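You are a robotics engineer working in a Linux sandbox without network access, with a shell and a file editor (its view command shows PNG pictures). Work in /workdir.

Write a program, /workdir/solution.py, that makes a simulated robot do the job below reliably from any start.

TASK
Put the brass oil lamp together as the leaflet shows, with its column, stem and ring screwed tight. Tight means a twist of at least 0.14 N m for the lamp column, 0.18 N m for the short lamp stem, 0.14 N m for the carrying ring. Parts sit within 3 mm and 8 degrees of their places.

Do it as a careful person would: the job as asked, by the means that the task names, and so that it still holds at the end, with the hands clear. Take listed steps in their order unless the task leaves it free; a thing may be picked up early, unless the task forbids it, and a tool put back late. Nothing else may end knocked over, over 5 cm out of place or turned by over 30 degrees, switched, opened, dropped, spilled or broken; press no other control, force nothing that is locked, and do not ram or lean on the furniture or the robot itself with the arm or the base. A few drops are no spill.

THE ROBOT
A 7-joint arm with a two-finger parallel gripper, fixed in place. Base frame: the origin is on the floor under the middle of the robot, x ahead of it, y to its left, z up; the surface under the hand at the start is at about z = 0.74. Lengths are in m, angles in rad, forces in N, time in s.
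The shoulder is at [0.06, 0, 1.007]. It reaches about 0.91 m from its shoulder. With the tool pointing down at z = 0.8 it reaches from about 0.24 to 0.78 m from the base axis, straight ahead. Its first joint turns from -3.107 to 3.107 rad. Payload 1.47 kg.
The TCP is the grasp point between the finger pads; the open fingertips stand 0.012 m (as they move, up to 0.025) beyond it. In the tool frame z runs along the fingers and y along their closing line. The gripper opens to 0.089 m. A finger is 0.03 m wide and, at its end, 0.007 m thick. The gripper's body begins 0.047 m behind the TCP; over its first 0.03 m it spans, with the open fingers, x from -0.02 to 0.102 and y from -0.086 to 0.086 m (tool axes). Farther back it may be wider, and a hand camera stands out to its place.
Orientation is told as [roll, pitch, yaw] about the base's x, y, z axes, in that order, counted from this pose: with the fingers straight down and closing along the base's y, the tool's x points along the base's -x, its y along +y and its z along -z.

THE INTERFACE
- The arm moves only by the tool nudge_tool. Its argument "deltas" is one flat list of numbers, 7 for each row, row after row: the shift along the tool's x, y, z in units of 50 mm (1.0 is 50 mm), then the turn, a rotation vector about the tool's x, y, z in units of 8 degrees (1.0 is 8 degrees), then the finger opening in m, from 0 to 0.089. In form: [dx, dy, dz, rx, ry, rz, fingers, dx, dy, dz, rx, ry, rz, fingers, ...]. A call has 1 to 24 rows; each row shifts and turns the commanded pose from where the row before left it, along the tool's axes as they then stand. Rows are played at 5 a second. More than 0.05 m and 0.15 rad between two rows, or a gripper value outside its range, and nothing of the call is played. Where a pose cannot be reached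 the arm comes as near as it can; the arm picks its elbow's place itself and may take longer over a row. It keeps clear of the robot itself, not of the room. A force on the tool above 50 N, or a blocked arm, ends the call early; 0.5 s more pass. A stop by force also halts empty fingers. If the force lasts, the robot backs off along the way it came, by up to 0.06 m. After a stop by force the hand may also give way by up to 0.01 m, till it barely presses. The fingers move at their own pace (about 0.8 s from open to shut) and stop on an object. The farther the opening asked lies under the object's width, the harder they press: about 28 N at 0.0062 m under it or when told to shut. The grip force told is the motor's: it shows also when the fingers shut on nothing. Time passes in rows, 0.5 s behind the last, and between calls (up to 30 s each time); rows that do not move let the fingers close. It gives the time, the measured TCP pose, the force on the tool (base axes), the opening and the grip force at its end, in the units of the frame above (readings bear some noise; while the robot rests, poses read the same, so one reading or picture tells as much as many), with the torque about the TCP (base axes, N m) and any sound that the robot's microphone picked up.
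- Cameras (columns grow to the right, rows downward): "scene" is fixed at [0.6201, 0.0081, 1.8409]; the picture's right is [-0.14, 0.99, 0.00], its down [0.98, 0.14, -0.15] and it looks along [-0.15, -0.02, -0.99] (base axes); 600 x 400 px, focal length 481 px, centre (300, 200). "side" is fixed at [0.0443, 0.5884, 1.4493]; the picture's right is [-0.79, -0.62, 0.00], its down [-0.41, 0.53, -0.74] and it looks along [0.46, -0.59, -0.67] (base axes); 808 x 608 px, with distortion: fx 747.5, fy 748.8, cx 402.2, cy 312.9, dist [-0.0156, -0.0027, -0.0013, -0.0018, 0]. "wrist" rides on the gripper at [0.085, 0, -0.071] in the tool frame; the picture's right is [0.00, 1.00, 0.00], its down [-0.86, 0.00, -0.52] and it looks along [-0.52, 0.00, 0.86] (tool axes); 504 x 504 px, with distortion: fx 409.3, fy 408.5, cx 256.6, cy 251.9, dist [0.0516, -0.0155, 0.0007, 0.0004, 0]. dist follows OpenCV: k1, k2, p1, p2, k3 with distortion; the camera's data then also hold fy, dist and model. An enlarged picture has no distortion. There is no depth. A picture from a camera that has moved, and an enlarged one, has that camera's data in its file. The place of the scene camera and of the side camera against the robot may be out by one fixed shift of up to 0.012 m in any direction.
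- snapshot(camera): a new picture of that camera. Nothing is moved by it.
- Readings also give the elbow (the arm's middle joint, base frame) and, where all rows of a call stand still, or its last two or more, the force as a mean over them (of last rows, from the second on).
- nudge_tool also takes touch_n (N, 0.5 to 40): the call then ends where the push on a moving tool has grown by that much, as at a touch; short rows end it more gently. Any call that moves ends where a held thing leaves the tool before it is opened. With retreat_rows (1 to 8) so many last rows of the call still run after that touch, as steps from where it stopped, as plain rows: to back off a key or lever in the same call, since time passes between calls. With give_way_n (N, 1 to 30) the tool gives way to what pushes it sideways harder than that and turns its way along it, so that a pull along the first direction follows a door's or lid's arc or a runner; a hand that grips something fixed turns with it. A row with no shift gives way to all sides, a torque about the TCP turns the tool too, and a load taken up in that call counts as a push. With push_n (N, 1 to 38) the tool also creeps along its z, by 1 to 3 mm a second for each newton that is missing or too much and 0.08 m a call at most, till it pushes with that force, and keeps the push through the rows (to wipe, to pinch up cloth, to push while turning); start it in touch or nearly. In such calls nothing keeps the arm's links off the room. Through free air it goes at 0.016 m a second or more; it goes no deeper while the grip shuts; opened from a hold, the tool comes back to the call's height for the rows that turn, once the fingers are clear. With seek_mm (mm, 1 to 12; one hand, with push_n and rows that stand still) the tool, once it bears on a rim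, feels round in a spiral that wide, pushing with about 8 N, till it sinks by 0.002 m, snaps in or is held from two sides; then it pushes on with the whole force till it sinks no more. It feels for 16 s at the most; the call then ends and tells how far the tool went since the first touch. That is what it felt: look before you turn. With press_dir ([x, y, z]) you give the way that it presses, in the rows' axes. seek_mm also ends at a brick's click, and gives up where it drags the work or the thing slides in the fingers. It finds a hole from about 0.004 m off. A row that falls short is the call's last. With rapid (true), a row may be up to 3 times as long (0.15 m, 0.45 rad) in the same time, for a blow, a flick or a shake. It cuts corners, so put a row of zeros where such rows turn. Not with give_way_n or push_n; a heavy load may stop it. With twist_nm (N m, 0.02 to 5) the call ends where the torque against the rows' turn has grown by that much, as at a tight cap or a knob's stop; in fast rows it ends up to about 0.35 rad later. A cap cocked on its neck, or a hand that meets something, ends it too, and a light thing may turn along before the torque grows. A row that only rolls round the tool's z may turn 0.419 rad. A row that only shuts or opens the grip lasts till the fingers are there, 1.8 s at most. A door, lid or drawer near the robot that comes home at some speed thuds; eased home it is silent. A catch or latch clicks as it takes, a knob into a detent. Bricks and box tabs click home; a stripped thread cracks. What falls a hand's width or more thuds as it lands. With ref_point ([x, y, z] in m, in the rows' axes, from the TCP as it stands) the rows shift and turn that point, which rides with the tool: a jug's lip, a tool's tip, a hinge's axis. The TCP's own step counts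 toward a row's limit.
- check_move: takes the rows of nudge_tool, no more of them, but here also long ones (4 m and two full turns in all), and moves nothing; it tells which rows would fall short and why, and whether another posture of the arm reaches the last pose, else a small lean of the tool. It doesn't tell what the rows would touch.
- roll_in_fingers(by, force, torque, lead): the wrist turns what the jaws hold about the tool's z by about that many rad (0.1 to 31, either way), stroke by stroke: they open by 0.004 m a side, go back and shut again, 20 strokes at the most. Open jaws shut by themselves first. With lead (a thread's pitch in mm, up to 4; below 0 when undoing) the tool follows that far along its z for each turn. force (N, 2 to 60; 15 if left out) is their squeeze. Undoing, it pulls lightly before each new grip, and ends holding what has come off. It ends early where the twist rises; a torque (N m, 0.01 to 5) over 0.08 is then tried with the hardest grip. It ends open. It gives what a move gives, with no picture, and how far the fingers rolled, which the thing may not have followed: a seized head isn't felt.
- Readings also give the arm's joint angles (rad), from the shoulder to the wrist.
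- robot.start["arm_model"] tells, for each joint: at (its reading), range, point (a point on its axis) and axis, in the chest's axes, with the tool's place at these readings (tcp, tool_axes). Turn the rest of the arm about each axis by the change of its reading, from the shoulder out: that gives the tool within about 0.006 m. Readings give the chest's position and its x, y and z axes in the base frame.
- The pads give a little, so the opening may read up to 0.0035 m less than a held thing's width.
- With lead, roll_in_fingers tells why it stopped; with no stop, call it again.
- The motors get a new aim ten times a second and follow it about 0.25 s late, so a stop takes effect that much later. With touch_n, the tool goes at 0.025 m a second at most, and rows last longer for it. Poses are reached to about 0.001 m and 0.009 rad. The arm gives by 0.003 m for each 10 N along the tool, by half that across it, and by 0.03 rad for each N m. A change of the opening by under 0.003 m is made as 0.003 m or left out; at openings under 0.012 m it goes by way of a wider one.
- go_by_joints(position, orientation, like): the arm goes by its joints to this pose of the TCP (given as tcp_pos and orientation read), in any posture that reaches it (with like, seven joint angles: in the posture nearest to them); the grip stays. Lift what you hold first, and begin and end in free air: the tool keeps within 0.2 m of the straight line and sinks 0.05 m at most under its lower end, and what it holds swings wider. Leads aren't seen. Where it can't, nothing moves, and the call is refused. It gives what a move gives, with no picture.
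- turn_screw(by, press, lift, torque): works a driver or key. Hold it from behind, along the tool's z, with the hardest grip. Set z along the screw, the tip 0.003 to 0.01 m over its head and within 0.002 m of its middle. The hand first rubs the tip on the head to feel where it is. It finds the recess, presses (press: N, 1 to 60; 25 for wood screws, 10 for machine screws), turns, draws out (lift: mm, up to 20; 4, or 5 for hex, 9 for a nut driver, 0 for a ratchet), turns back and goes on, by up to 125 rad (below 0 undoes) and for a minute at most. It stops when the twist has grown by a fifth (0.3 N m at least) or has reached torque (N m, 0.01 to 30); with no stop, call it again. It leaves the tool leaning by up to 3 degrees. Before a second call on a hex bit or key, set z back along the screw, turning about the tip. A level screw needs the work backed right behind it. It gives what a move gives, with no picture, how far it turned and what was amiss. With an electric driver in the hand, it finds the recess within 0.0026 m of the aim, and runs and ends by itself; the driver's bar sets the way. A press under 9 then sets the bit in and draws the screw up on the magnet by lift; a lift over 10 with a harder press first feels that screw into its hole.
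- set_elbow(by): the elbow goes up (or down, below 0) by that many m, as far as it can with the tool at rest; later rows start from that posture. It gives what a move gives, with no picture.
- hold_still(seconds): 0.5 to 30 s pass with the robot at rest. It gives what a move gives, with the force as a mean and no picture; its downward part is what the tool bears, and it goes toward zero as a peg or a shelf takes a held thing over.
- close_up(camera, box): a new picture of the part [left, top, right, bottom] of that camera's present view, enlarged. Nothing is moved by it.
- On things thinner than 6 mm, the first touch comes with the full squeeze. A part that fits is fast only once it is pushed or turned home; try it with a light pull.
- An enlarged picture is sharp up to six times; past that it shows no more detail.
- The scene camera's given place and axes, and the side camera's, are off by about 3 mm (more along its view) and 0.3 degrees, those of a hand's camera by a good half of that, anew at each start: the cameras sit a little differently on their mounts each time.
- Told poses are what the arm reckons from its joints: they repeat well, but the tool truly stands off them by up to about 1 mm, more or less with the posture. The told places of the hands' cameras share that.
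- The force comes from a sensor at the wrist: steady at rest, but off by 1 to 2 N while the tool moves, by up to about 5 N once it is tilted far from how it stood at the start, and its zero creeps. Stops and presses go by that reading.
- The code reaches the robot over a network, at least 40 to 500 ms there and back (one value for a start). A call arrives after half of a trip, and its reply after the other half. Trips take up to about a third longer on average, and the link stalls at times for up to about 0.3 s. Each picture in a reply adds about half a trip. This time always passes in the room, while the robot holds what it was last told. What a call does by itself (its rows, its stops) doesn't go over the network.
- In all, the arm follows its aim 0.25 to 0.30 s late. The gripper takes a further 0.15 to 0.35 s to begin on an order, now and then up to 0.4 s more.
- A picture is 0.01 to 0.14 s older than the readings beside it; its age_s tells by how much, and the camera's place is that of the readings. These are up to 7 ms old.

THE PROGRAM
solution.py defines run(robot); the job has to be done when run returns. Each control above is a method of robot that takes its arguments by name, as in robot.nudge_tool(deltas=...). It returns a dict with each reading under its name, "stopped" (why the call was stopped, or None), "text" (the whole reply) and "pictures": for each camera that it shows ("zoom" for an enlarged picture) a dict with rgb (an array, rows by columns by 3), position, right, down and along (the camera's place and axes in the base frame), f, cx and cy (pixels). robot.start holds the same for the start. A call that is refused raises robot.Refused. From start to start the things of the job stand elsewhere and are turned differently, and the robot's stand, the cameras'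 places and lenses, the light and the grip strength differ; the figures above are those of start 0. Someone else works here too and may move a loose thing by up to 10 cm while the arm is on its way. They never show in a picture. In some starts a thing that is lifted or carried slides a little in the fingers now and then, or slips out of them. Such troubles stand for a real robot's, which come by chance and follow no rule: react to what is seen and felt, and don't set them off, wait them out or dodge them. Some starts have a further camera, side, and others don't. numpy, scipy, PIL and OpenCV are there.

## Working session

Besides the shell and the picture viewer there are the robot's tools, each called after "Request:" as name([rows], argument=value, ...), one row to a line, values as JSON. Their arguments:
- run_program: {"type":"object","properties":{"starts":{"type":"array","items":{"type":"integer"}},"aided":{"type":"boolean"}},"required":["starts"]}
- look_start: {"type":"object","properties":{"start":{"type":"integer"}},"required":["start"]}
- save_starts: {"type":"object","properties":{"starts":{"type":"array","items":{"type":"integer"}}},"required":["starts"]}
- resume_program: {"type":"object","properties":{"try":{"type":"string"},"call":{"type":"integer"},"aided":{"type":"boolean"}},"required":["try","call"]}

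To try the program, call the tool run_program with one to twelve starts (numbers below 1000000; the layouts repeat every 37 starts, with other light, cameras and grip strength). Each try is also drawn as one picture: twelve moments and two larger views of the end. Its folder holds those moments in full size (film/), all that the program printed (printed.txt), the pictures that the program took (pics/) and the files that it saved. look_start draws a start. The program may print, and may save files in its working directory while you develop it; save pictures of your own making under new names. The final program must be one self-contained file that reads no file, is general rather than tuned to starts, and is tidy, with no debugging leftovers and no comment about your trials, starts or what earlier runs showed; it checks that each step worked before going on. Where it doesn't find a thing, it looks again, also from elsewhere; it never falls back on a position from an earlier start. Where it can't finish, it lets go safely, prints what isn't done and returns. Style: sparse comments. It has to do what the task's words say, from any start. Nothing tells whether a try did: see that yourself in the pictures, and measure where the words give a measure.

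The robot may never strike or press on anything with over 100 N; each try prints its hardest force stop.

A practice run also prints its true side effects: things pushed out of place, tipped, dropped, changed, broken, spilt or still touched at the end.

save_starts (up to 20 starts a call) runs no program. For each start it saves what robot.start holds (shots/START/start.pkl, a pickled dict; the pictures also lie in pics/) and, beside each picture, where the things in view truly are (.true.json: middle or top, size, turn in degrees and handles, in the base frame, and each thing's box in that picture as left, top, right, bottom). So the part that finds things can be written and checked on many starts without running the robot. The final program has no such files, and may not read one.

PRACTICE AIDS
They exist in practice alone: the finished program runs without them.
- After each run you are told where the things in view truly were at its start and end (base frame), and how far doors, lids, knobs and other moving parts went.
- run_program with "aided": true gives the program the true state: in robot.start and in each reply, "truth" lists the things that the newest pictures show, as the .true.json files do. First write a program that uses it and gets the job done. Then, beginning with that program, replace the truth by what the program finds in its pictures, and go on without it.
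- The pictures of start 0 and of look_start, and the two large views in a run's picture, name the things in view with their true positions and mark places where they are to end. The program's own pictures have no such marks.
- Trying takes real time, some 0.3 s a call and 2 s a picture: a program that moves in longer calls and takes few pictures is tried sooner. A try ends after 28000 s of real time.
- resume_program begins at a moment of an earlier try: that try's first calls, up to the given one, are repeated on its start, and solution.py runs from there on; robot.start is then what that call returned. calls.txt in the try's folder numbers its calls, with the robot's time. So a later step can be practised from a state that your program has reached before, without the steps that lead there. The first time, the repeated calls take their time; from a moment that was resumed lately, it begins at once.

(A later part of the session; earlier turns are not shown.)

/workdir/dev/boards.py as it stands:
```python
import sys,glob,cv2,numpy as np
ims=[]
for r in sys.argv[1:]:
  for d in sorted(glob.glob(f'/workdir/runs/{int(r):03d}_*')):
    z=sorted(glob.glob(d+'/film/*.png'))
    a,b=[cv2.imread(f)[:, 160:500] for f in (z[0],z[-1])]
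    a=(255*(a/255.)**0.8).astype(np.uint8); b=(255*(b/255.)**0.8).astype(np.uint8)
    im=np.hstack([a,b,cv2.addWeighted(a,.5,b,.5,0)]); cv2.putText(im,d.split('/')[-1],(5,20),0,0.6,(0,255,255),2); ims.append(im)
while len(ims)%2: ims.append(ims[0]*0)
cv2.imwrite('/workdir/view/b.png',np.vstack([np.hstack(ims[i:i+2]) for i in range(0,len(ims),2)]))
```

View /workdir/view/a.png

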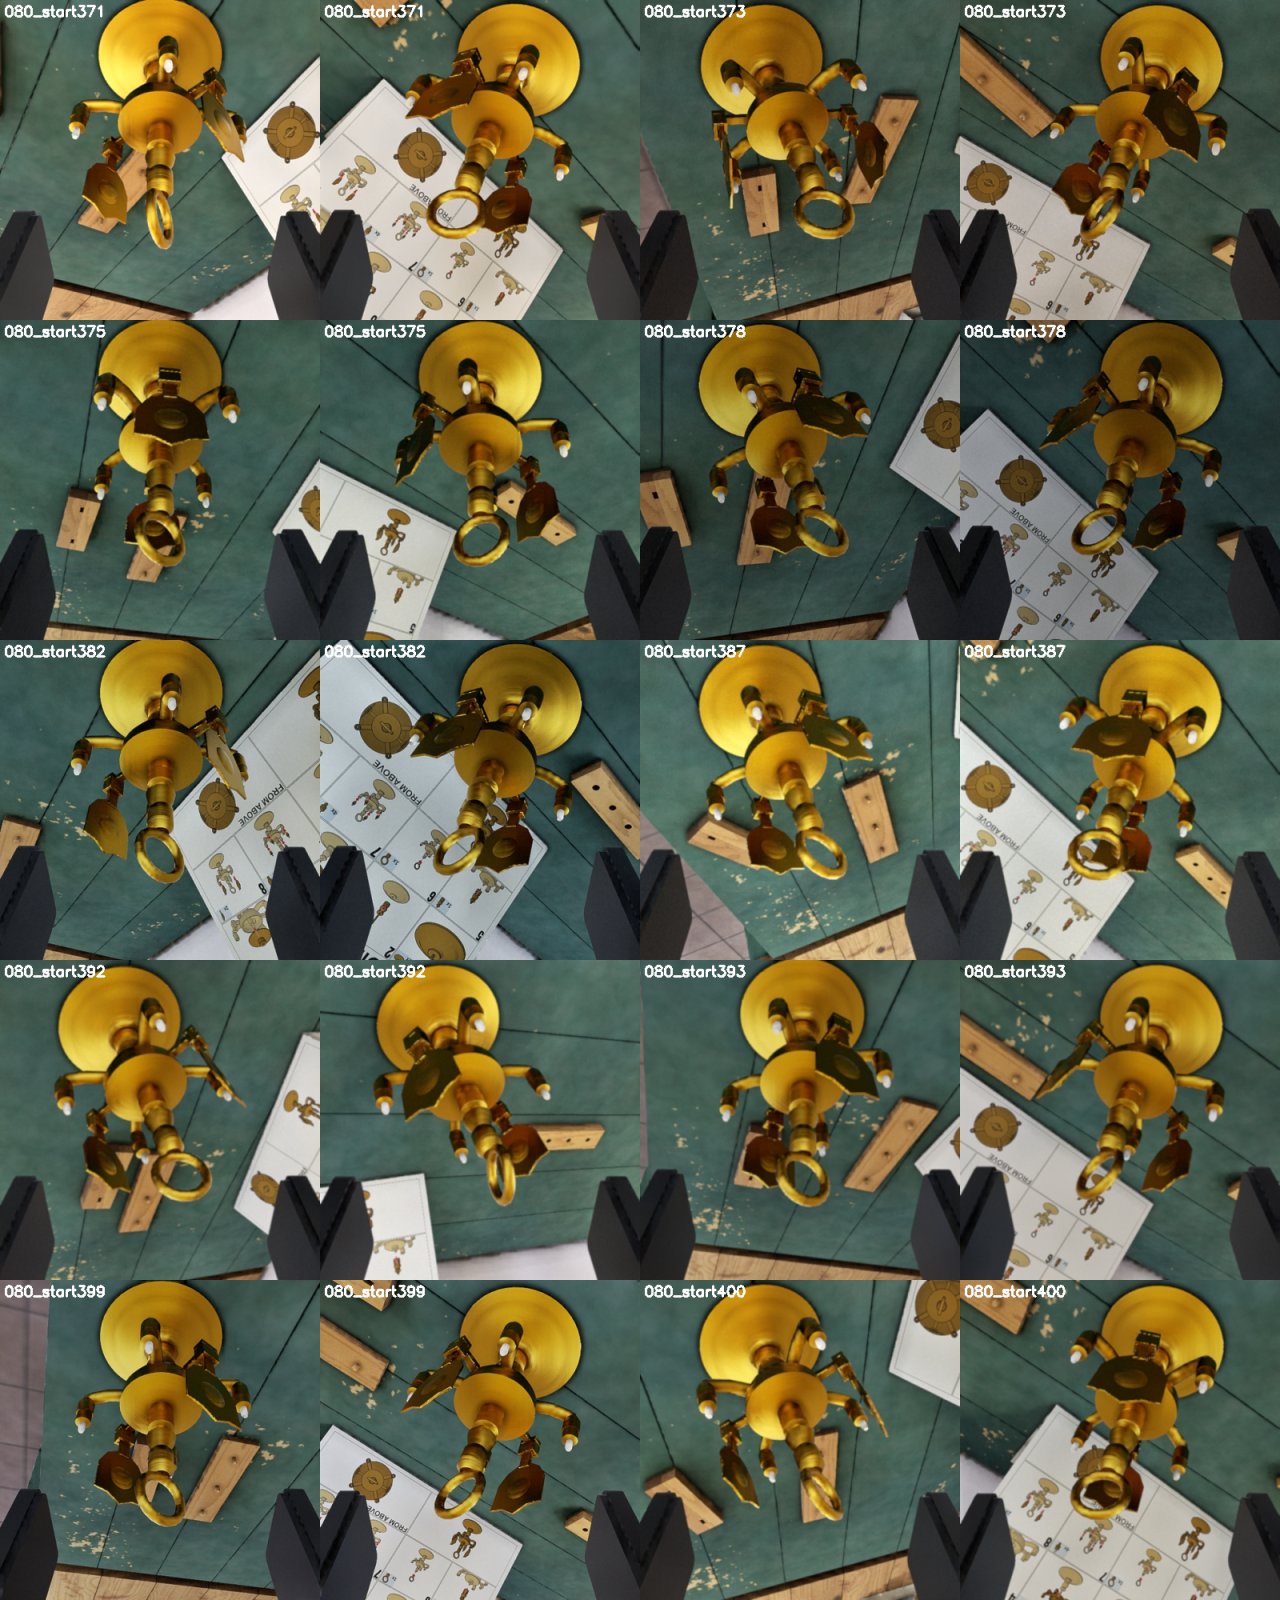

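View /workdir/view/b.png

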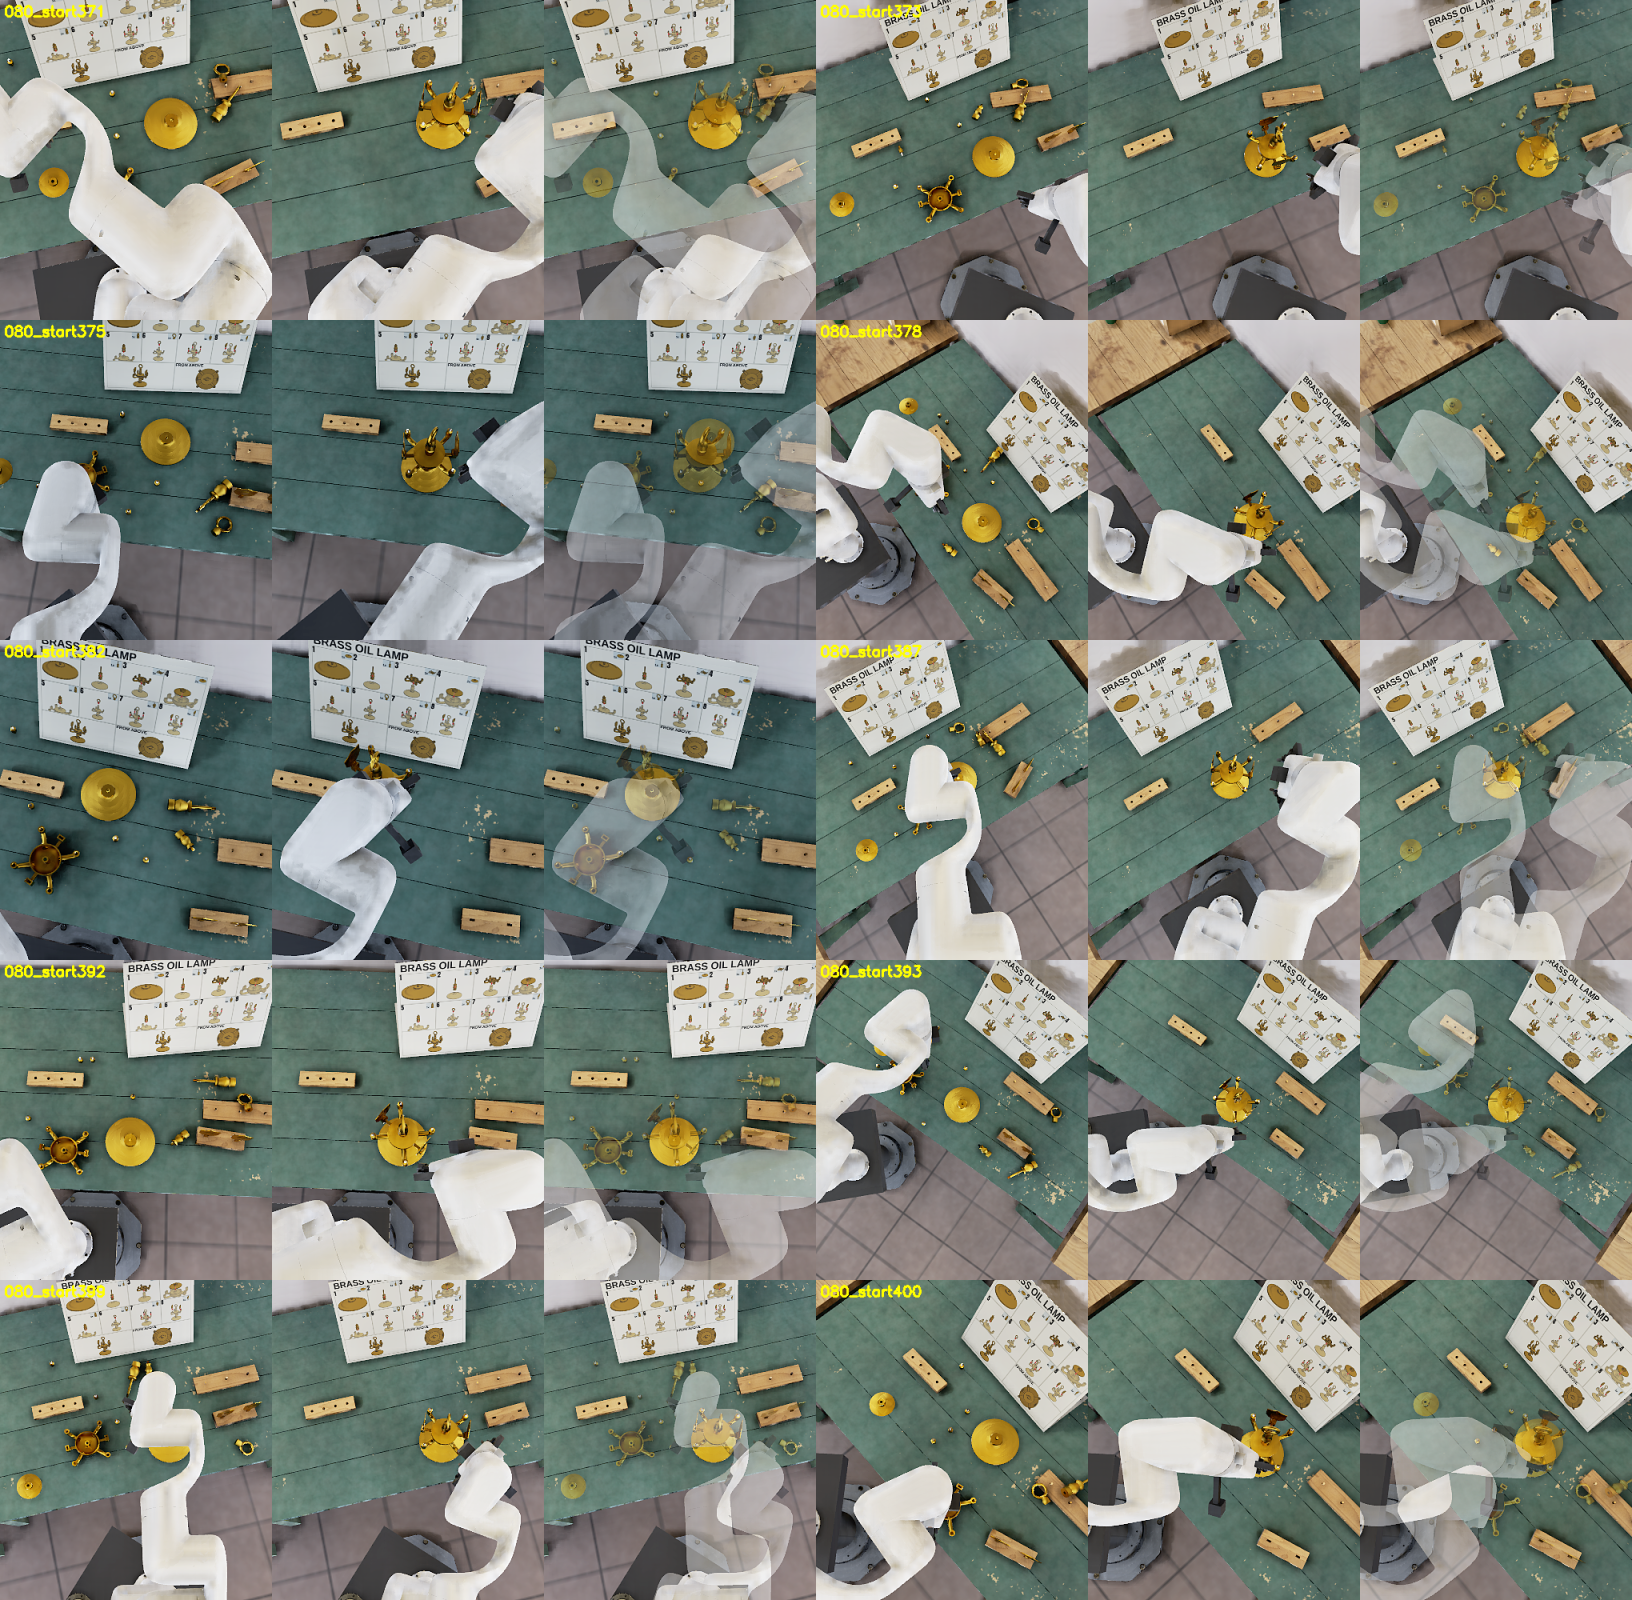

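Request:
run_program(starts=[370,372,374,376,377,379,380,381,383,384,385])

```text
start 370: the program ran to its end; ended at 782 s after 535 calls; force stops 0; side effects: none; picture: runs/081_start370/film.png
truly, at the start (base frame, m): lamp foot middle [0.471, -0.073, 0.762], turned -82.0 degrees; four-beaked oil font middle [0.404, 0.13, 0.758], turned 153.0 degrees; wick holder middle [0.425, 0.27, 0.758], turned -57.0 degrees; wick holder middle [0.636, -0.009, 0.758], turned 161.0 degrees; wick holder middle [0.62, 0.044, 0.758], turned 42.0 degrees; wick holder middle [0.595, -0.015, 0.758], turned -99.0 degrees; font lid middle [0.452, 0.348, 0.75], turned -162.0 degrees; lamp shade middle [0.455, -0.234, 0.793], turned -62.0 degrees; lamp shade middle [0.497, -0.313, 0.793], turned -62.0 degrees; lamp column middle [0.629, -0.176, 0.755], turned 49.0 degrees; short lamp stem middle [0.588, -0.454, 0.754], turned -133.0 degrees; carrying ring middle [0.342, -0.364, 0.748], turned 68.0 degrees; shade block middle [0.476, -0.273, 0.751], turned -62.0 degrees; peg board middle [0.621, -0.302, 0.751], turned -82.0 degrees
truly, at the end (base frame, m): lamp foot middle [0.472, -0.073, 0.762], turned -82.0 degrees; four-beaked oil font middle [0.472, -0.073, 0.85], turned 69.0 degrees; wick holder middle [0.543, -0.042, 0.875], turned -69.0 degrees; wick holder middle [0.4, -0.104, 0.875], turned 130.0 degrees; wick holder middle [0.441, -0.001, 0.875], turned 29.0 degrees; wick holder middle [0.504, -0.145, 0.875], turned -109.0 degrees; font lid middle [0.472, -0.073, 0.876], turned 150.0 degrees; lamp shade middle [0.496, -0.012, 0.9], turned -21.0 degrees; lamp shade middle [0.448, -0.135, 0.9], turned 159.0 degrees; lamp column middle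 [0.472, -0.073, 0.835], turned 30.0 degrees; short lamp stem middle [0.472, -0.073, 0.917], turned -123.0 degrees; carrying ring middle [0.472, -0.073, 0.969], turned 158.0 degrees; shade block middle [0.476, -0.273, 0.751], turned -62.0 degrees
The column is tight at 0.23 N m.
The stem is tight at 0.32 N m.
The ring is tight at 0.42 N m.

start 372: the program ran to its end; ended at 834 s after 509 calls; force stops 0; side effects: none; picture: runs/081_start372/film.png
truly, at the start (base frame, m): lamp foot middle [0.528, -0.218, 0.762], turned 170.0 degrees; four-beaked oil font middle [0.435, -0.006, 0.758], turned -17.0 degrees; wick holder middle [0.475, 0.21, 0.758], turned 90.0 degrees; wick holder middle [0.691, -0.019, 0.758], turned 145.0 degrees; wick holder middle [0.492, 0.127, 0.758], turned 173.0 degrees; wick holder middle [0.374, -0.186, 0.758], turned 1.0 degrees; font lid middle [0.544, 0.324, 0.75], turned -71.0 degrees; lamp shade middle [0.325, -0.294, 0.793], turned -54.0 degrees; lamp shade middle [0.378, -0.367, 0.793], turned -54.0 degrees; lamp column middle [0.707, -0.222, 0.755], turned 132.0 degrees; short lamp stem middle [0.38, -0.259, 0.754], turned 58.0 degrees; carrying ring middle [0.695, -0.167, 0.748], turned -165.0 degrees; wick block middle [0.59, 0.13, 0.749], turned -90.0 degrees
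truly, at the end (base frame, m): lamp foot middle [0.528, -0.218, 0.762], turned 170.0 degrees; four-beaked oil font middle [0.527, -0.217, 0.85], turned 114.0 degrees; wick holder middle [0.455, -0.188, 0.875], turned -36.0 degrees; wick holder middle [0.6, -0.245, 0.875], turned 96.0 degrees; wick holder middle [0.555, -0.144, 0.875], turned 153.0 degrees; wick holder middle [0.499, -0.289, 0.875], turned -5.0 degrees; font lid middle [0.528, -0.218, 0.876], turned -137.0 degrees; lamp shade middle [0.501, -0.156, 0.9], turned 24.0 degrees; lamp shade middle [0.554, -0.278, 0.9], turned -156.0 degrees; lamp column middle [0.528, -0.218, 0.835], turned -119.0 degrees; short lamp stem middle [0.528, -0.218, 0.917], turned 55.0 degrees; carrying ring middle [0.528, -0.218, 0.969], turned 164.0 degrees; shade block middle [0.351, -0.33, 0.751], turned -54.0 degrees; peg board middle [0.56, -0.45, 0.751], turned -90.0 degrees
The column is tight at 0.23 N m.
Setback: the font has shifted in the fingers.
The stem is tight at 0.34 N m.
The ring is tight at 0.40 N m.

start 374: the program ran to its end; ended at 1083 s after 584 calls; force stops 0; side effects: none; picture: runs/081_start374/film.png
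truly, at the start (base frame, m): lamp foot middle [0.614, 0.256, 0.762], turned -32.0 degrees; four-beaked oil font middle [0.246, 0.464, 0.758], turned -112.0 degrees; wick holder middle [0.433, 0.346, 0.758], turned -28.0 degrees; wick holder middle [0.531, 0.339, 0.758], turned -17.0 degrees; wick holder middle [0.574, 0.493, 0.758], turned -119.0 degrees; wick holder middle [0.494, 0.406, 0.758], turned 36.0 degrees; font lid middle [0.37, 0.256, 0.75], turned 68.0 degrees; lamp shade middle [0.604, 0.059, 0.793], turned -40.0 degrees; lamp shade middle [0.673, 0.002, 0.793], turned -40.0 degrees; lamp column middle [0.787, 0.135, 0.767], turned 29.0 degrees; short lamp stem middle [0.769, 0.052, 0.754], turned 12.0 degrees; carrying ring middle [0.857, 0.235, 0.748], turned -177.0 degrees; wick block middle [0.431, 0.545, 0.749], turned -45.0 degrees
truly, at the end (base frame, m): lamp foot middle [0.525, 0.21, 0.762], turned -32.0 degrees; four-beaked oil font middle [0.525, 0.21, 0.85], turned -38.0 degrees; wick holder middle [0.535, 0.132, 0.875], turned -46.0 degrees; wick holder middle [0.603, 0.219, 0.875], turned -54.0 degrees; wick holder middle [0.448, 0.2, 0.875], turned -157.0 degrees; wick holder middle [0.515, 0.287, 0.875], turned -3.0 degrees; font lid middle [0.525, 0.21, 0.876], turned 45.0 degrees; lamp shade middle [0.578, 0.17, 0.9], turned 52.0 degrees; lamp shade middle [0.473, 0.25, 0.9], turned -128.0 degrees; lamp column middle [0.525, 0.21, 0.835], turned 135.0 degrees; short lamp stem middle [0.525, 0.21, 0.917], turned 71.0 degrees; carrying ring middle [0.525, 0.21, 0.969], turned 27.0 degrees; shade block middle [0.639, 0.03, 0.751], turned -40.0 degrees
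The column is tight at 0.23 N m.
The stem is tight at 0.32 N m.
The ring is tight at 0.54 N m.

start 376: the program ran to its end; ended at 918 s after 507 calls; force stops 0; side effects: none; picture: runs/081_start376/film.png
truly, at the start (base frame, m): lamp foot middle [0.477, -0.04, 0.762], turned -90.0 degrees; four-beaked oil font middle [0.4, 0.183, 0.758], turned -109.0 degrees; wick holder middle [0.535, 0.325, 0.758], turned -2.0 degrees; wick holder middle [0.674, 0.146, 0.758], turned 74.0 degrees; wick holder middle [0.654, -0.043, 0.758], turned -16.0 degrees; wick holder middle [0.628, 0.123, 0.758], turned -55.0 degrees; font lid middle [0.419, 0.434, 0.75], turned 48.0 degrees; lamp shade middle [0.447, -0.212, 0.793], turned -91.0 degrees; lamp shade middle [0.446, -0.302, 0.793], turned -91.0 degrees; lamp column middle [0.373, -0.273, 0.761], turned 179.0 degrees; short lamp stem middle [0.622, -0.416, 0.754], turned -145.0 degrees; carrying ring middle [0.531, -0.513, 0.748], turned -46.0 degrees; wick block middle [0.59, 0.23, 0.749], turned -90.0 degrees
truly, at the end (base frame, m): lamp foot middle [0.477, -0.04, 0.762], turned -91.0 degrees; four-beaked oil font middle [0.477, -0.04, 0.85], turned -97.0 degrees; wick holder middle [0.538, 0.009, 0.875], turned -39.0 degrees; wick holder middle [0.429, 0.022, 0.875], turned 57.0 degrees; wick holder middle [0.417, -0.088, 0.875], turned -34.0 degrees; wick holder middle [0.526, -0.101, 0.875], turned -53.0 degrees; font lid middle [0.477, -0.041, 0.876], turned -29.0 degrees; lamp shade middle [0.485, 0.026, 0.9], turned -7.0 degrees; lamp shade middle [0.47, -0.106, 0.9], turned 173.0 degrees; lamp column middle [0.477, -0.04, 0.835], turned -44.0 degrees; short lamp stem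 middle [0.477, -0.04, 0.917], turned -117.0 degrees; carrying ring middle [0.477, -0.04, 0.969], turned -54.0 degrees; shade block middle [0.445, -0.256, 0.751], turned -91.0 degrees
The column is tight at 0.24 N m.
The stem is tight at 0.31 N m.
The ring is tight at 0.29 N m.

start 377: the program ran to its end; ended at 917 s after 540 calls; force stops 0; side effects: none; picture: runs/081_start377/film.png
truly, at the start (base frame, m): lamp foot middle [0.508, 0.101, 0.762], turned 56.0 degrees; four-beaked oil font middle [0.292, 0.401, 0.758], turned -13.0 degrees; wick holder middle [0.442, 0.249, 0.758], turned 72.0 degrees; wick holder middle [0.41, 0.321, 0.758], turned -169.0 degrees; wick holder middle [0.128, 0.578, 0.758], turned -73.0 degrees; wick holder middle [0.243, 0.617, 0.758], turned -52.0 degrees; font lid middle [0.442, 0.654, 0.75], turned -110.0 degrees; lamp shade middle [0.622, 0.021, 0.793], turned -45.0 degrees; lamp shade middle [0.685, -0.044, 0.793], turned -45.0 degrees; lamp column middle [0.553, 0.26, 0.756], turned -119.0 degrees; short lamp stem middle [0.553, -0.022, 0.753], turned -64.0 degrees; carrying ring middle [0.868, 0.094, 0.748], turned -15.0 degrees; shade block middle [0.653, -0.011, 0.751], turned -45.0 degrees
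truly, at the end (base frame, m): lamp foot middle [0.509, 0.1, 0.762], turned 56.0 degrees; four-beaked oil font middle [0.51, 0.1, 0.85], turned -73.0 degrees; wick holder middle [0.546, 0.168, 0.875], turned 59.0 degrees; wick holder middle [0.473, 0.031, 0.875], turned 148.0 degrees; wick holder middle [0.578, 0.063, 0.875], turned -106.0 degrees; wick holder middle [0.441, 0.137, 0.875], turned -83.0 degrees; font lid middle [0.509, 0.1, 0.876], turned -158.0 degrees; lamp shade middle [0.49, 0.163, 0.9], turned 17.0 degrees; lamp shade middle [0.528, 0.037, 0.9], turned -163.0 degrees; lamp column middle [0.509, 0.1, 0.835], turned 69.0 degrees; short lamp stem middle [0.509, 0.1, 0.917], turned 48.0 degrees; carrying ring middle [0.509, 0.1, 0.969], turned -176.0 degrees; shade block middle [0.653, -0.012, 0.751], turned -45.0 degrees
The column is tight at 0.24 N m.
The stem is tight at 0.31 N m.
Setback: the ring has shifted in the fingers.
The ring is tight at 0.36 N m.

start 379: the program ran to its end; ended at 809 s after 542 calls; force stops 0; side effects: none; picture: runs/081_start379/film.png
truly, at the start (base frame, m): lamp foot middle [0.564, 0.095, 0.762], turned 174.0 degrees; four-beaked oil font middle [0.355, 0.329, 0.758], turned 89.0 degrees; wick holder middle [0.548, 0.266, 0.758], turned -176.0 degrees; wick holder middle [0.497, 0.419, 0.758], turned 157.0 degrees; wick holder middle [0.606, 0.247, 0.758], turned 131.0 degrees; wick holder middle [0.651, 0.498, 0.758], turned -146.0 degrees; font lid middle [0.38, 0.554, 0.75], turned -55.0 degrees; lamp shade middle [0.439, -0.065, 0.793], turned -98.0 degrees; lamp shade middle [0.426, -0.154, 0.793], turned -98.0 degrees; lamp column middle [0.668, -0.31, 0.76], turned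 -114.0 degrees; short lamp stem middle [0.663, -0.02, 0.753], turned -115.0 degrees; carrying ring middle [0.322, -0.242, 0.748], turned -72.0 degrees; wick block middle [0.59, 0.38, 0.749], turned -90.0 degrees; leaflet middle [0.83, 0.156, 0.873], turned -89.0 degrees; shade block middle [0.433, -0.109, 0.751], turned -98.0 degrees
truly, at the end (base frame, m): lamp foot middle [0.56, 0.09, 0.762], turned 174.0 degrees; four-beaked oil font middle [0.561, 0.09, 0.85], turned 128.0 degrees; wick holder middle [0.571, 0.167, 0.875], turned 172.0 degrees; wick holder middle [0.552, 0.012, 0.875], turned 126.0 degrees; wick holder middle [0.639, 0.08, 0.875], turned 139.0 degrees; wick holder middle [0.484, 0.099, 0.875], turned -121.0 degrees; font lid middle [0.561, 0.09, 0.876], turned -105.0 degrees; lamp shade middle [0.601, 0.038, 0.9], turned -142.0 degrees; lamp shade middle [0.52, 0.142, 0.9], turned 38.0 degrees; lamp column middle [0.56, 0.09, 0.835], turned -60.0 degrees; short lamp stem middle [0.56, 0.09, 0.917], turned -102.0 degrees; carrying ring middle [0.56, 0.09, 0.969], turned 6.0 degrees; shade block middle [0.432, -0.109, 0.751], turned -98.0 degrees; peg board middle [0.653, -0.182, 0.751], turned -84.0 degrees
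Setback: the fingers missed the column.
Setback: the column does not sit in its place.
Setback: the fingers missed the column.
Setback: the column does not sit in its place.
The column is tight at 0.25 N m.
The stem is tight at 0.34 N m.
The ring is tight at 0.32 N m.

start 380: the program ran to its end; ended at 751 s after 506 calls; force stops 0; side effects: none; picture: runs/081_start380/film.png
truly, at the start (base frame, m): lamp foot middle [0.397, -0.039, 0.762], turned 4.0 degrees; four-beaked oil font middle [0.393, 0.146, 0.758], turned 96.0 degrees; wick holder middle [0.649, -0.05, 0.758], turned -141.0 degrees; wick holder middle [0.454, 0.275, 0.758], turned -91.0 degrees; wick holder middle [0.646, -0.147, 0.758], turned -62.0 degrees; wick holder middle [0.588, -0.095, 0.758], turned 69.0 degrees; font lid middle [0.366, 0.326, 0.75], turned 171.0 degrees; lamp shade middle [0.451, -0.227, 0.793], turned -112.0 degrees; lamp shade middle [0.418, -0.311, 0.793], turned -111.0 degrees; lamp column middle [0.531, -0.204, 0.755], turned 123.0 degrees; short lamp stem middle [0.478, -0.385, 0.754], turned 93.0 degrees; carrying ring middle [0.559, -0.265, 0.755], turned -78.0 degrees; wick block middle [0.54, 0.18, 0.749], turned -90.0 degrees
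truly, at the end (base frame, m): lamp foot middle [0.397, -0.039, 0.762], turned 3.0 degrees; four-beaked oil font middle [0.397, -0.039, 0.85], turned 83.0 degrees; wick holder middle [0.336, -0.087, 0.875], turned -160.0 degrees; wick holder middle [0.459, 0.01, 0.875], turned -107.0 degrees; wick holder middle [0.349, 0.022, 0.875], turned -39.0 degrees; wick holder middle [0.446, -0.1, 0.875], turned 53.0 degrees; font lid middle [0.397, -0.038, 0.876], turned 104.0 degrees; lamp shade middle [0.39, -0.104, 0.9], turned 174.0 degrees; lamp shade middle [0.406, 0.027, 0.9], turned -7.0 degrees; lamp column middle [0.397, -0.039, 0.835], turned -60.0 degrees; short lamp stem middle [0.397, -0.039, 0.917], turned 151.0 degrees; carrying ring middle [0.397, -0.039, 0.969], turned -46.0 degrees; shade block middle [0.434, -0.269, 0.751], turned -111.0 degrees
The column is tight at 0.23 N m.
Setback: the font has shifted in the fingers.
The stem is tight at 0.27 N m.
The ring is tight at 0.34 N m.

start 381: the program ran to its end; ended at 756 s after 517 calls; force stops 0; side effects: none; picture: runs/081_start381/film.png
truly, at the start (base frame, m): lamp foot middle [0.401, -0.22, 0.762], turned 26.0 degrees; four-beaked oil font middle [0.43, 0.03, 0.758], turned -90.0 degrees; wick holder middle [0.314, 0.183, 0.758], turned -110.0 degrees; wick holder middle [0.643, 0.06, 0.758], turned -159.0 degrees; wick holder middle [0.45, -0.078, 0.758], turned -108.0 degrees; wick holder middle [0.648, -0.246, 0.758], turned 116.0 degrees; font lid middle [0.462, 0.163, 0.75], turned -85.0 degrees; lamp shade middle [0.42, -0.38, 0.793], turned -117.0 degrees; lamp shade middle [0.38, -0.46, 0.793], turned -117.0 degrees; lamp column middle [0.648, -0.107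, 0.756], turned -41.0 degrees; short lamp stem middle [0.67, -0.344, 0.754], turned 28.0 degrees; carrying ring middle [0.584, -0.411, 0.76], turned 92.0 degrees; shade block middle [0.4, -0.42, 0.751], turned -117.0 degrees; peg board middle [0.569, -0.493, 0.751], turned -103.0 degrees
truly, at the end (base frame, m): lamp foot middle [0.401, -0.22, 0.762], turned 26.0 degrees; four-beaked oil font middle [0.401, -0.22, 0.85], turned -126.0 degrees; wick holder middle [0.388, -0.143, 0.875], turned -174.0 degrees; wick holder middle [0.415, -0.297, 0.875], turned 138.0 degrees; wick holder middle [0.478, -0.207, 0.875], turned -154.0 degrees; wick holder middle [0.325, -0.233, 0.875], turned 92.0 degrees; font lid middle [0.401, -0.22, 0.876], turned -151.0 degrees; lamp shade middle [0.44, -0.167, 0.9], turned -36.0 degrees; lamp shade middle [0.363, -0.275, 0.9], turned 144.0 degrees; lamp column middle [0.401, -0.22, 0.835], turned 50.0 degrees; short lamp stem middle [0.401, -0.22, 0.917], turned -20.0 degrees; carrying ring middle [0.401, -0.22, 0.969], turned -33.0 degrees; shade block middle [0.4, -0.42, 0.751], turned -117.0 degrees
The column is tight at 0.24 N m.
The stem is tight at 0.32 N m.
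The ring is tight at 0.31 N m.

start 383: the program ran to its end; ended at 781 s after 524 calls; force stops 0; side effects: none; picture: runs/081_start383/film.png
truly, at the start (base frame, m): lamp foot middle [0.521, -0.23, 0.762], turned -4.0 degrees; four-beaked oil font middle [0.336, 0.004, 0.758], turned 84.0 degrees; wick holder middle [0.487, -0.061, 0.758], turned 142.0 degrees; wick holder middle [0.501, 0.01, 0.758], turned -104.0 degrees; wick holder middle [0.523, 0.177, 0.758], turned 168.0 degrees; wick holder middle [0.628, -0.041, 0.758], turned 106.0 degrees; font lid middle [0.372, 0.25, 0.75], turned -1.0 degrees; lamp shade middle [0.354, -0.348, 0.793], turned -109.0 degrees; lamp shade middle [0.325, -0.433, 0.793], turned -109.0 degrees; lamp column middle [0.348, -0.162, 0.756], turned -135.0 degrees; short lamp stem middle [0.367, -0.281, 0.753], turned -103.0 degrees; carrying ring middle [0.655, -0.336, 0.748], turned -149.0 degrees; shade block middle [0.339, -0.39, 0.751], turned -109.0 degrees; wick block middle [0.59, 0.08, 0.749], turned -90.0 degrees
truly, at the end (base frame, m): lamp foot middle [0.521, -0.231, 0.762], turned -4.0 degrees; four-beaked oil font middle [0.522, -0.231, 0.85], turned -125.0 degrees; wick holder middle [0.508, -0.154, 0.875], turned 139.0 degrees; wick holder middle [0.445, -0.244, 0.875], turned -170.0 degrees; wick holder middle [0.535, -0.308, 0.875], turned 103.0 degrees; wick holder middle [0.599, -0.218, 0.875], turned 40.0 degrees; font lid middle [0.521, -0.23, 0.876], turned -57.0 degrees; lamp shade middle [0.56, -0.176, 0.9], turned -35.0 degrees; lamp shade middle [0.484, -0.285, 0.9], turned 145.0 degrees; lamp column middle [0.521, -0.231, 0.835], turned -8.0 degrees; short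 lamp stem middle [0.521, -0.231, 0.917], turned -121.0 degrees; carrying ring middle [0.521, -0.231, 0.969], turned 152.0 degrees; shade block middle [0.339, -0.39, 0.751], turned -109.0 degrees; peg board middle [0.56, -0.5, 0.751], turned -90.0 degrees
Setback: the column slipped out of the fingers.
The column is tight at 0.25 N m.
The stem is tight at 0.31 N m.
The ring is tight at 0.37 N m.

start 384: the program ran to its end; ended at 898 s after 504 calls; force stops 0; side effects: none; picture: runs/081_start384/film.png
truly, at the start (base frame, m): lamp foot middle [0.327, -0.234, 0.762], turned -93.0 degrees; four-beaked oil font middle [0.506, -0.07, 0.758], turned -101.0 degrees; wick holder middle [0.415, 0.098, 0.758], turned 176.0 degrees; wick holder middle [0.649, 0.096, 0.747], turned -78.0 degrees; wick holder middle [0.308, -0.11, 0.758], turned 104.0 degrees; wick holder middle [0.537, -0.268, 0.758], turned -118.0 degrees; font lid middle [0.38, 0.322, 0.75], turned 118.0 degrees; lamp shade middle [0.321, -0.399, 0.793], turned -70.0 degrees; lamp shade middle [0.352, -0.484, 0.793], turned -70.0 degrees; lamp column middle [0.591, -0.537, 0.756], turned -11.0 degrees; short lamp stem middle [0.634, -0.271, 0.754], turned 72.0 degrees; carrying ring middle [0.618, -0.365, 0.748], turned -11.0 degrees; wick block middle [0.587, 0.124, 0.749], turned -81.0 degrees; leaflet middle [0.793, -0.146, 0.873], turned -92.0 degrees
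truly, at the end (base frame, m): lamp foot middle [0.327, -0.234, 0.762], turned -93.0 degrees; four-beaked oil font middle [0.327, -0.234, 0.85], turned -143.0 degrees; wick holder middle [0.404, -0.245, 0.875], turned 134.0 degrees; wick holder middle [0.249, -0.224, 0.875], turned -99.0 degrees; wick holder middle [0.337, -0.158, 0.875], turned 82.0 degrees; wick holder middle [0.316, -0.312, 0.875], turned -81.0 degrees; font lid middle [0.327, -0.235, 0.876], turned 14.0 degrees; lamp shade middle [0.38, -0.195, 0.9], turned -53.0 degrees; lamp shade middle [0.275, -0.274, 0.9], turned 127.0 degrees; lamp column middle [0.327, -0.234, 0.835], turned -162.0 degrees; short lamp stem middle [0.327, -0.234, 0.917], turned -45.0 degrees; carrying ring middle [0.327, -0.234, 0.969], turned -94.0 degrees; shade block middle [0.336, -0.441, 0.751], turned -70.0 degrees
The column is tight at 0.24 N m.
Setback: the font is not where it was.
The stem is tight at 0.36 N m.
The ring is tight at 0.33 N m.

start 385: the program ran to its end; ended at 738 s after 525 calls; force stops 0; side effects: none; picture: runs/081_start385/film.png
truly, at the start (base frame, m): lamp foot middle [0.449, -0.253, 0.762], turned 17.0 degrees; four-beaked oil font middle [0.455, -0.049, 0.758], turned -21.0 degrees; wick holder middle [0.622, -0.15, 0.758], turned 92.0 degrees; wick holder middle [0.729, -0.054, 0.758], turned -102.0 degrees; wick holder middle [0.691, -0.087, 0.758], turned -34.0 degrees; wick holder middle [0.66, -0.279, 0.758], turned 94.0 degrees; font lid middle [0.454, 0.149, 0.75], turned -62.0 degrees; lamp shade middle [0.365, -0.412, 0.793], turned -122.0 degrees; lamp shade middle [0.317, -0.488, 0.793], turned -122.0 degrees; lamp column middle [0.562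, -0.411, 0.756], turned 124.0 degrees; short lamp stem middle [0.642, -0.627, 0.754], turned -5.0 degrees; carrying ring middle [0.481, -0.459, 0.748], turned 176.0 degrees; shade block middle [0.341, -0.45, 0.751], turned -122.0 degrees; peg board middle [0.559, -0.567, 0.751], turned -90.0 degrees; wick block middle [0.59, 0.03, 0.749], turned -90.0 degrees; leaflet middle [0.833, -0.302, 0.873], turned -91.0 degrees
truly, at the end (base frame, m): lamp foot middle [0.449, -0.253, 0.762], turned 17.0 degrees; four-beaked oil font middle [0.449, -0.253, 0.85], turned -126.0 degrees; wick holder middle [0.527, -0.242, 0.875], turned 65.0 degrees; wick holder middle [0.372, -0.264, 0.875], turned -131.0 degrees; wick holder middle [0.461, -0.331, 0.875], turned -73.0 degrees; wick holder middle [0.438, -0.176, 0.875], turned 107.0 degrees; font lid middle [0.449, -0.253, 0.876], turned -129.0 degrees; lamp shade middle [0.488, -0.2, 0.9], turned -36.0 degrees; lamp shade middle [0.409, -0.307, 0.9], turned 144.0 degrees; lamp column middle [0.449, -0.253, 0.835], turned -142.0 degrees; short lamp stem middle [0.449, -0.253, 0.917], turned -7.0 degrees; carrying ring middle [0.449, -0.253, 0.969], turned 142.0 degrees; shade block middle [0.34, -0.45, 0.751], turned -122.0 degrees
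The column is tight at 0.23 N m.
The stem is tight at 0.31 N m.
The ring is tight at 0.32 N m.
Setback: the shade has shifted in the fingers.
```

```bash
cd /workdir && python3 dev/boards.py 81 && python3 -c "
import cv2
im=cv2.imread('view/b.png'); cv2.imwrite('view/b.png',cv2.resize(im,None,fx=0.66,fy=0.66,interpolation=cv2.INTER_AREA))"
python3 - <<'EOF'
import cv2,numpy as np,glob
z=sorted(glob.glob('/workdir/runs/081_start379/pics/*_zoom.png'),key=lambda f:int(f.split('/')[-1].split('_')[0]))
ims=[]
for f in z[19:43]:
    im=cv2.resize(cv2.imread(f),(260,260),interpolation=cv2.INTER_AREA); im=(255*(im/255.)**0.8).astype(np.uint8); cv2.putText(im,f.split('/')[-1][:3],(5,20),0,0.6,(0,255,255),2); ims.append(im)
cv2.imwrite('/workdir/view/a.png',np.vstack([np.hstack(ims[i:i+6]) for i in range(0,24,6)]))
EOF
```

```text
(no output)
```

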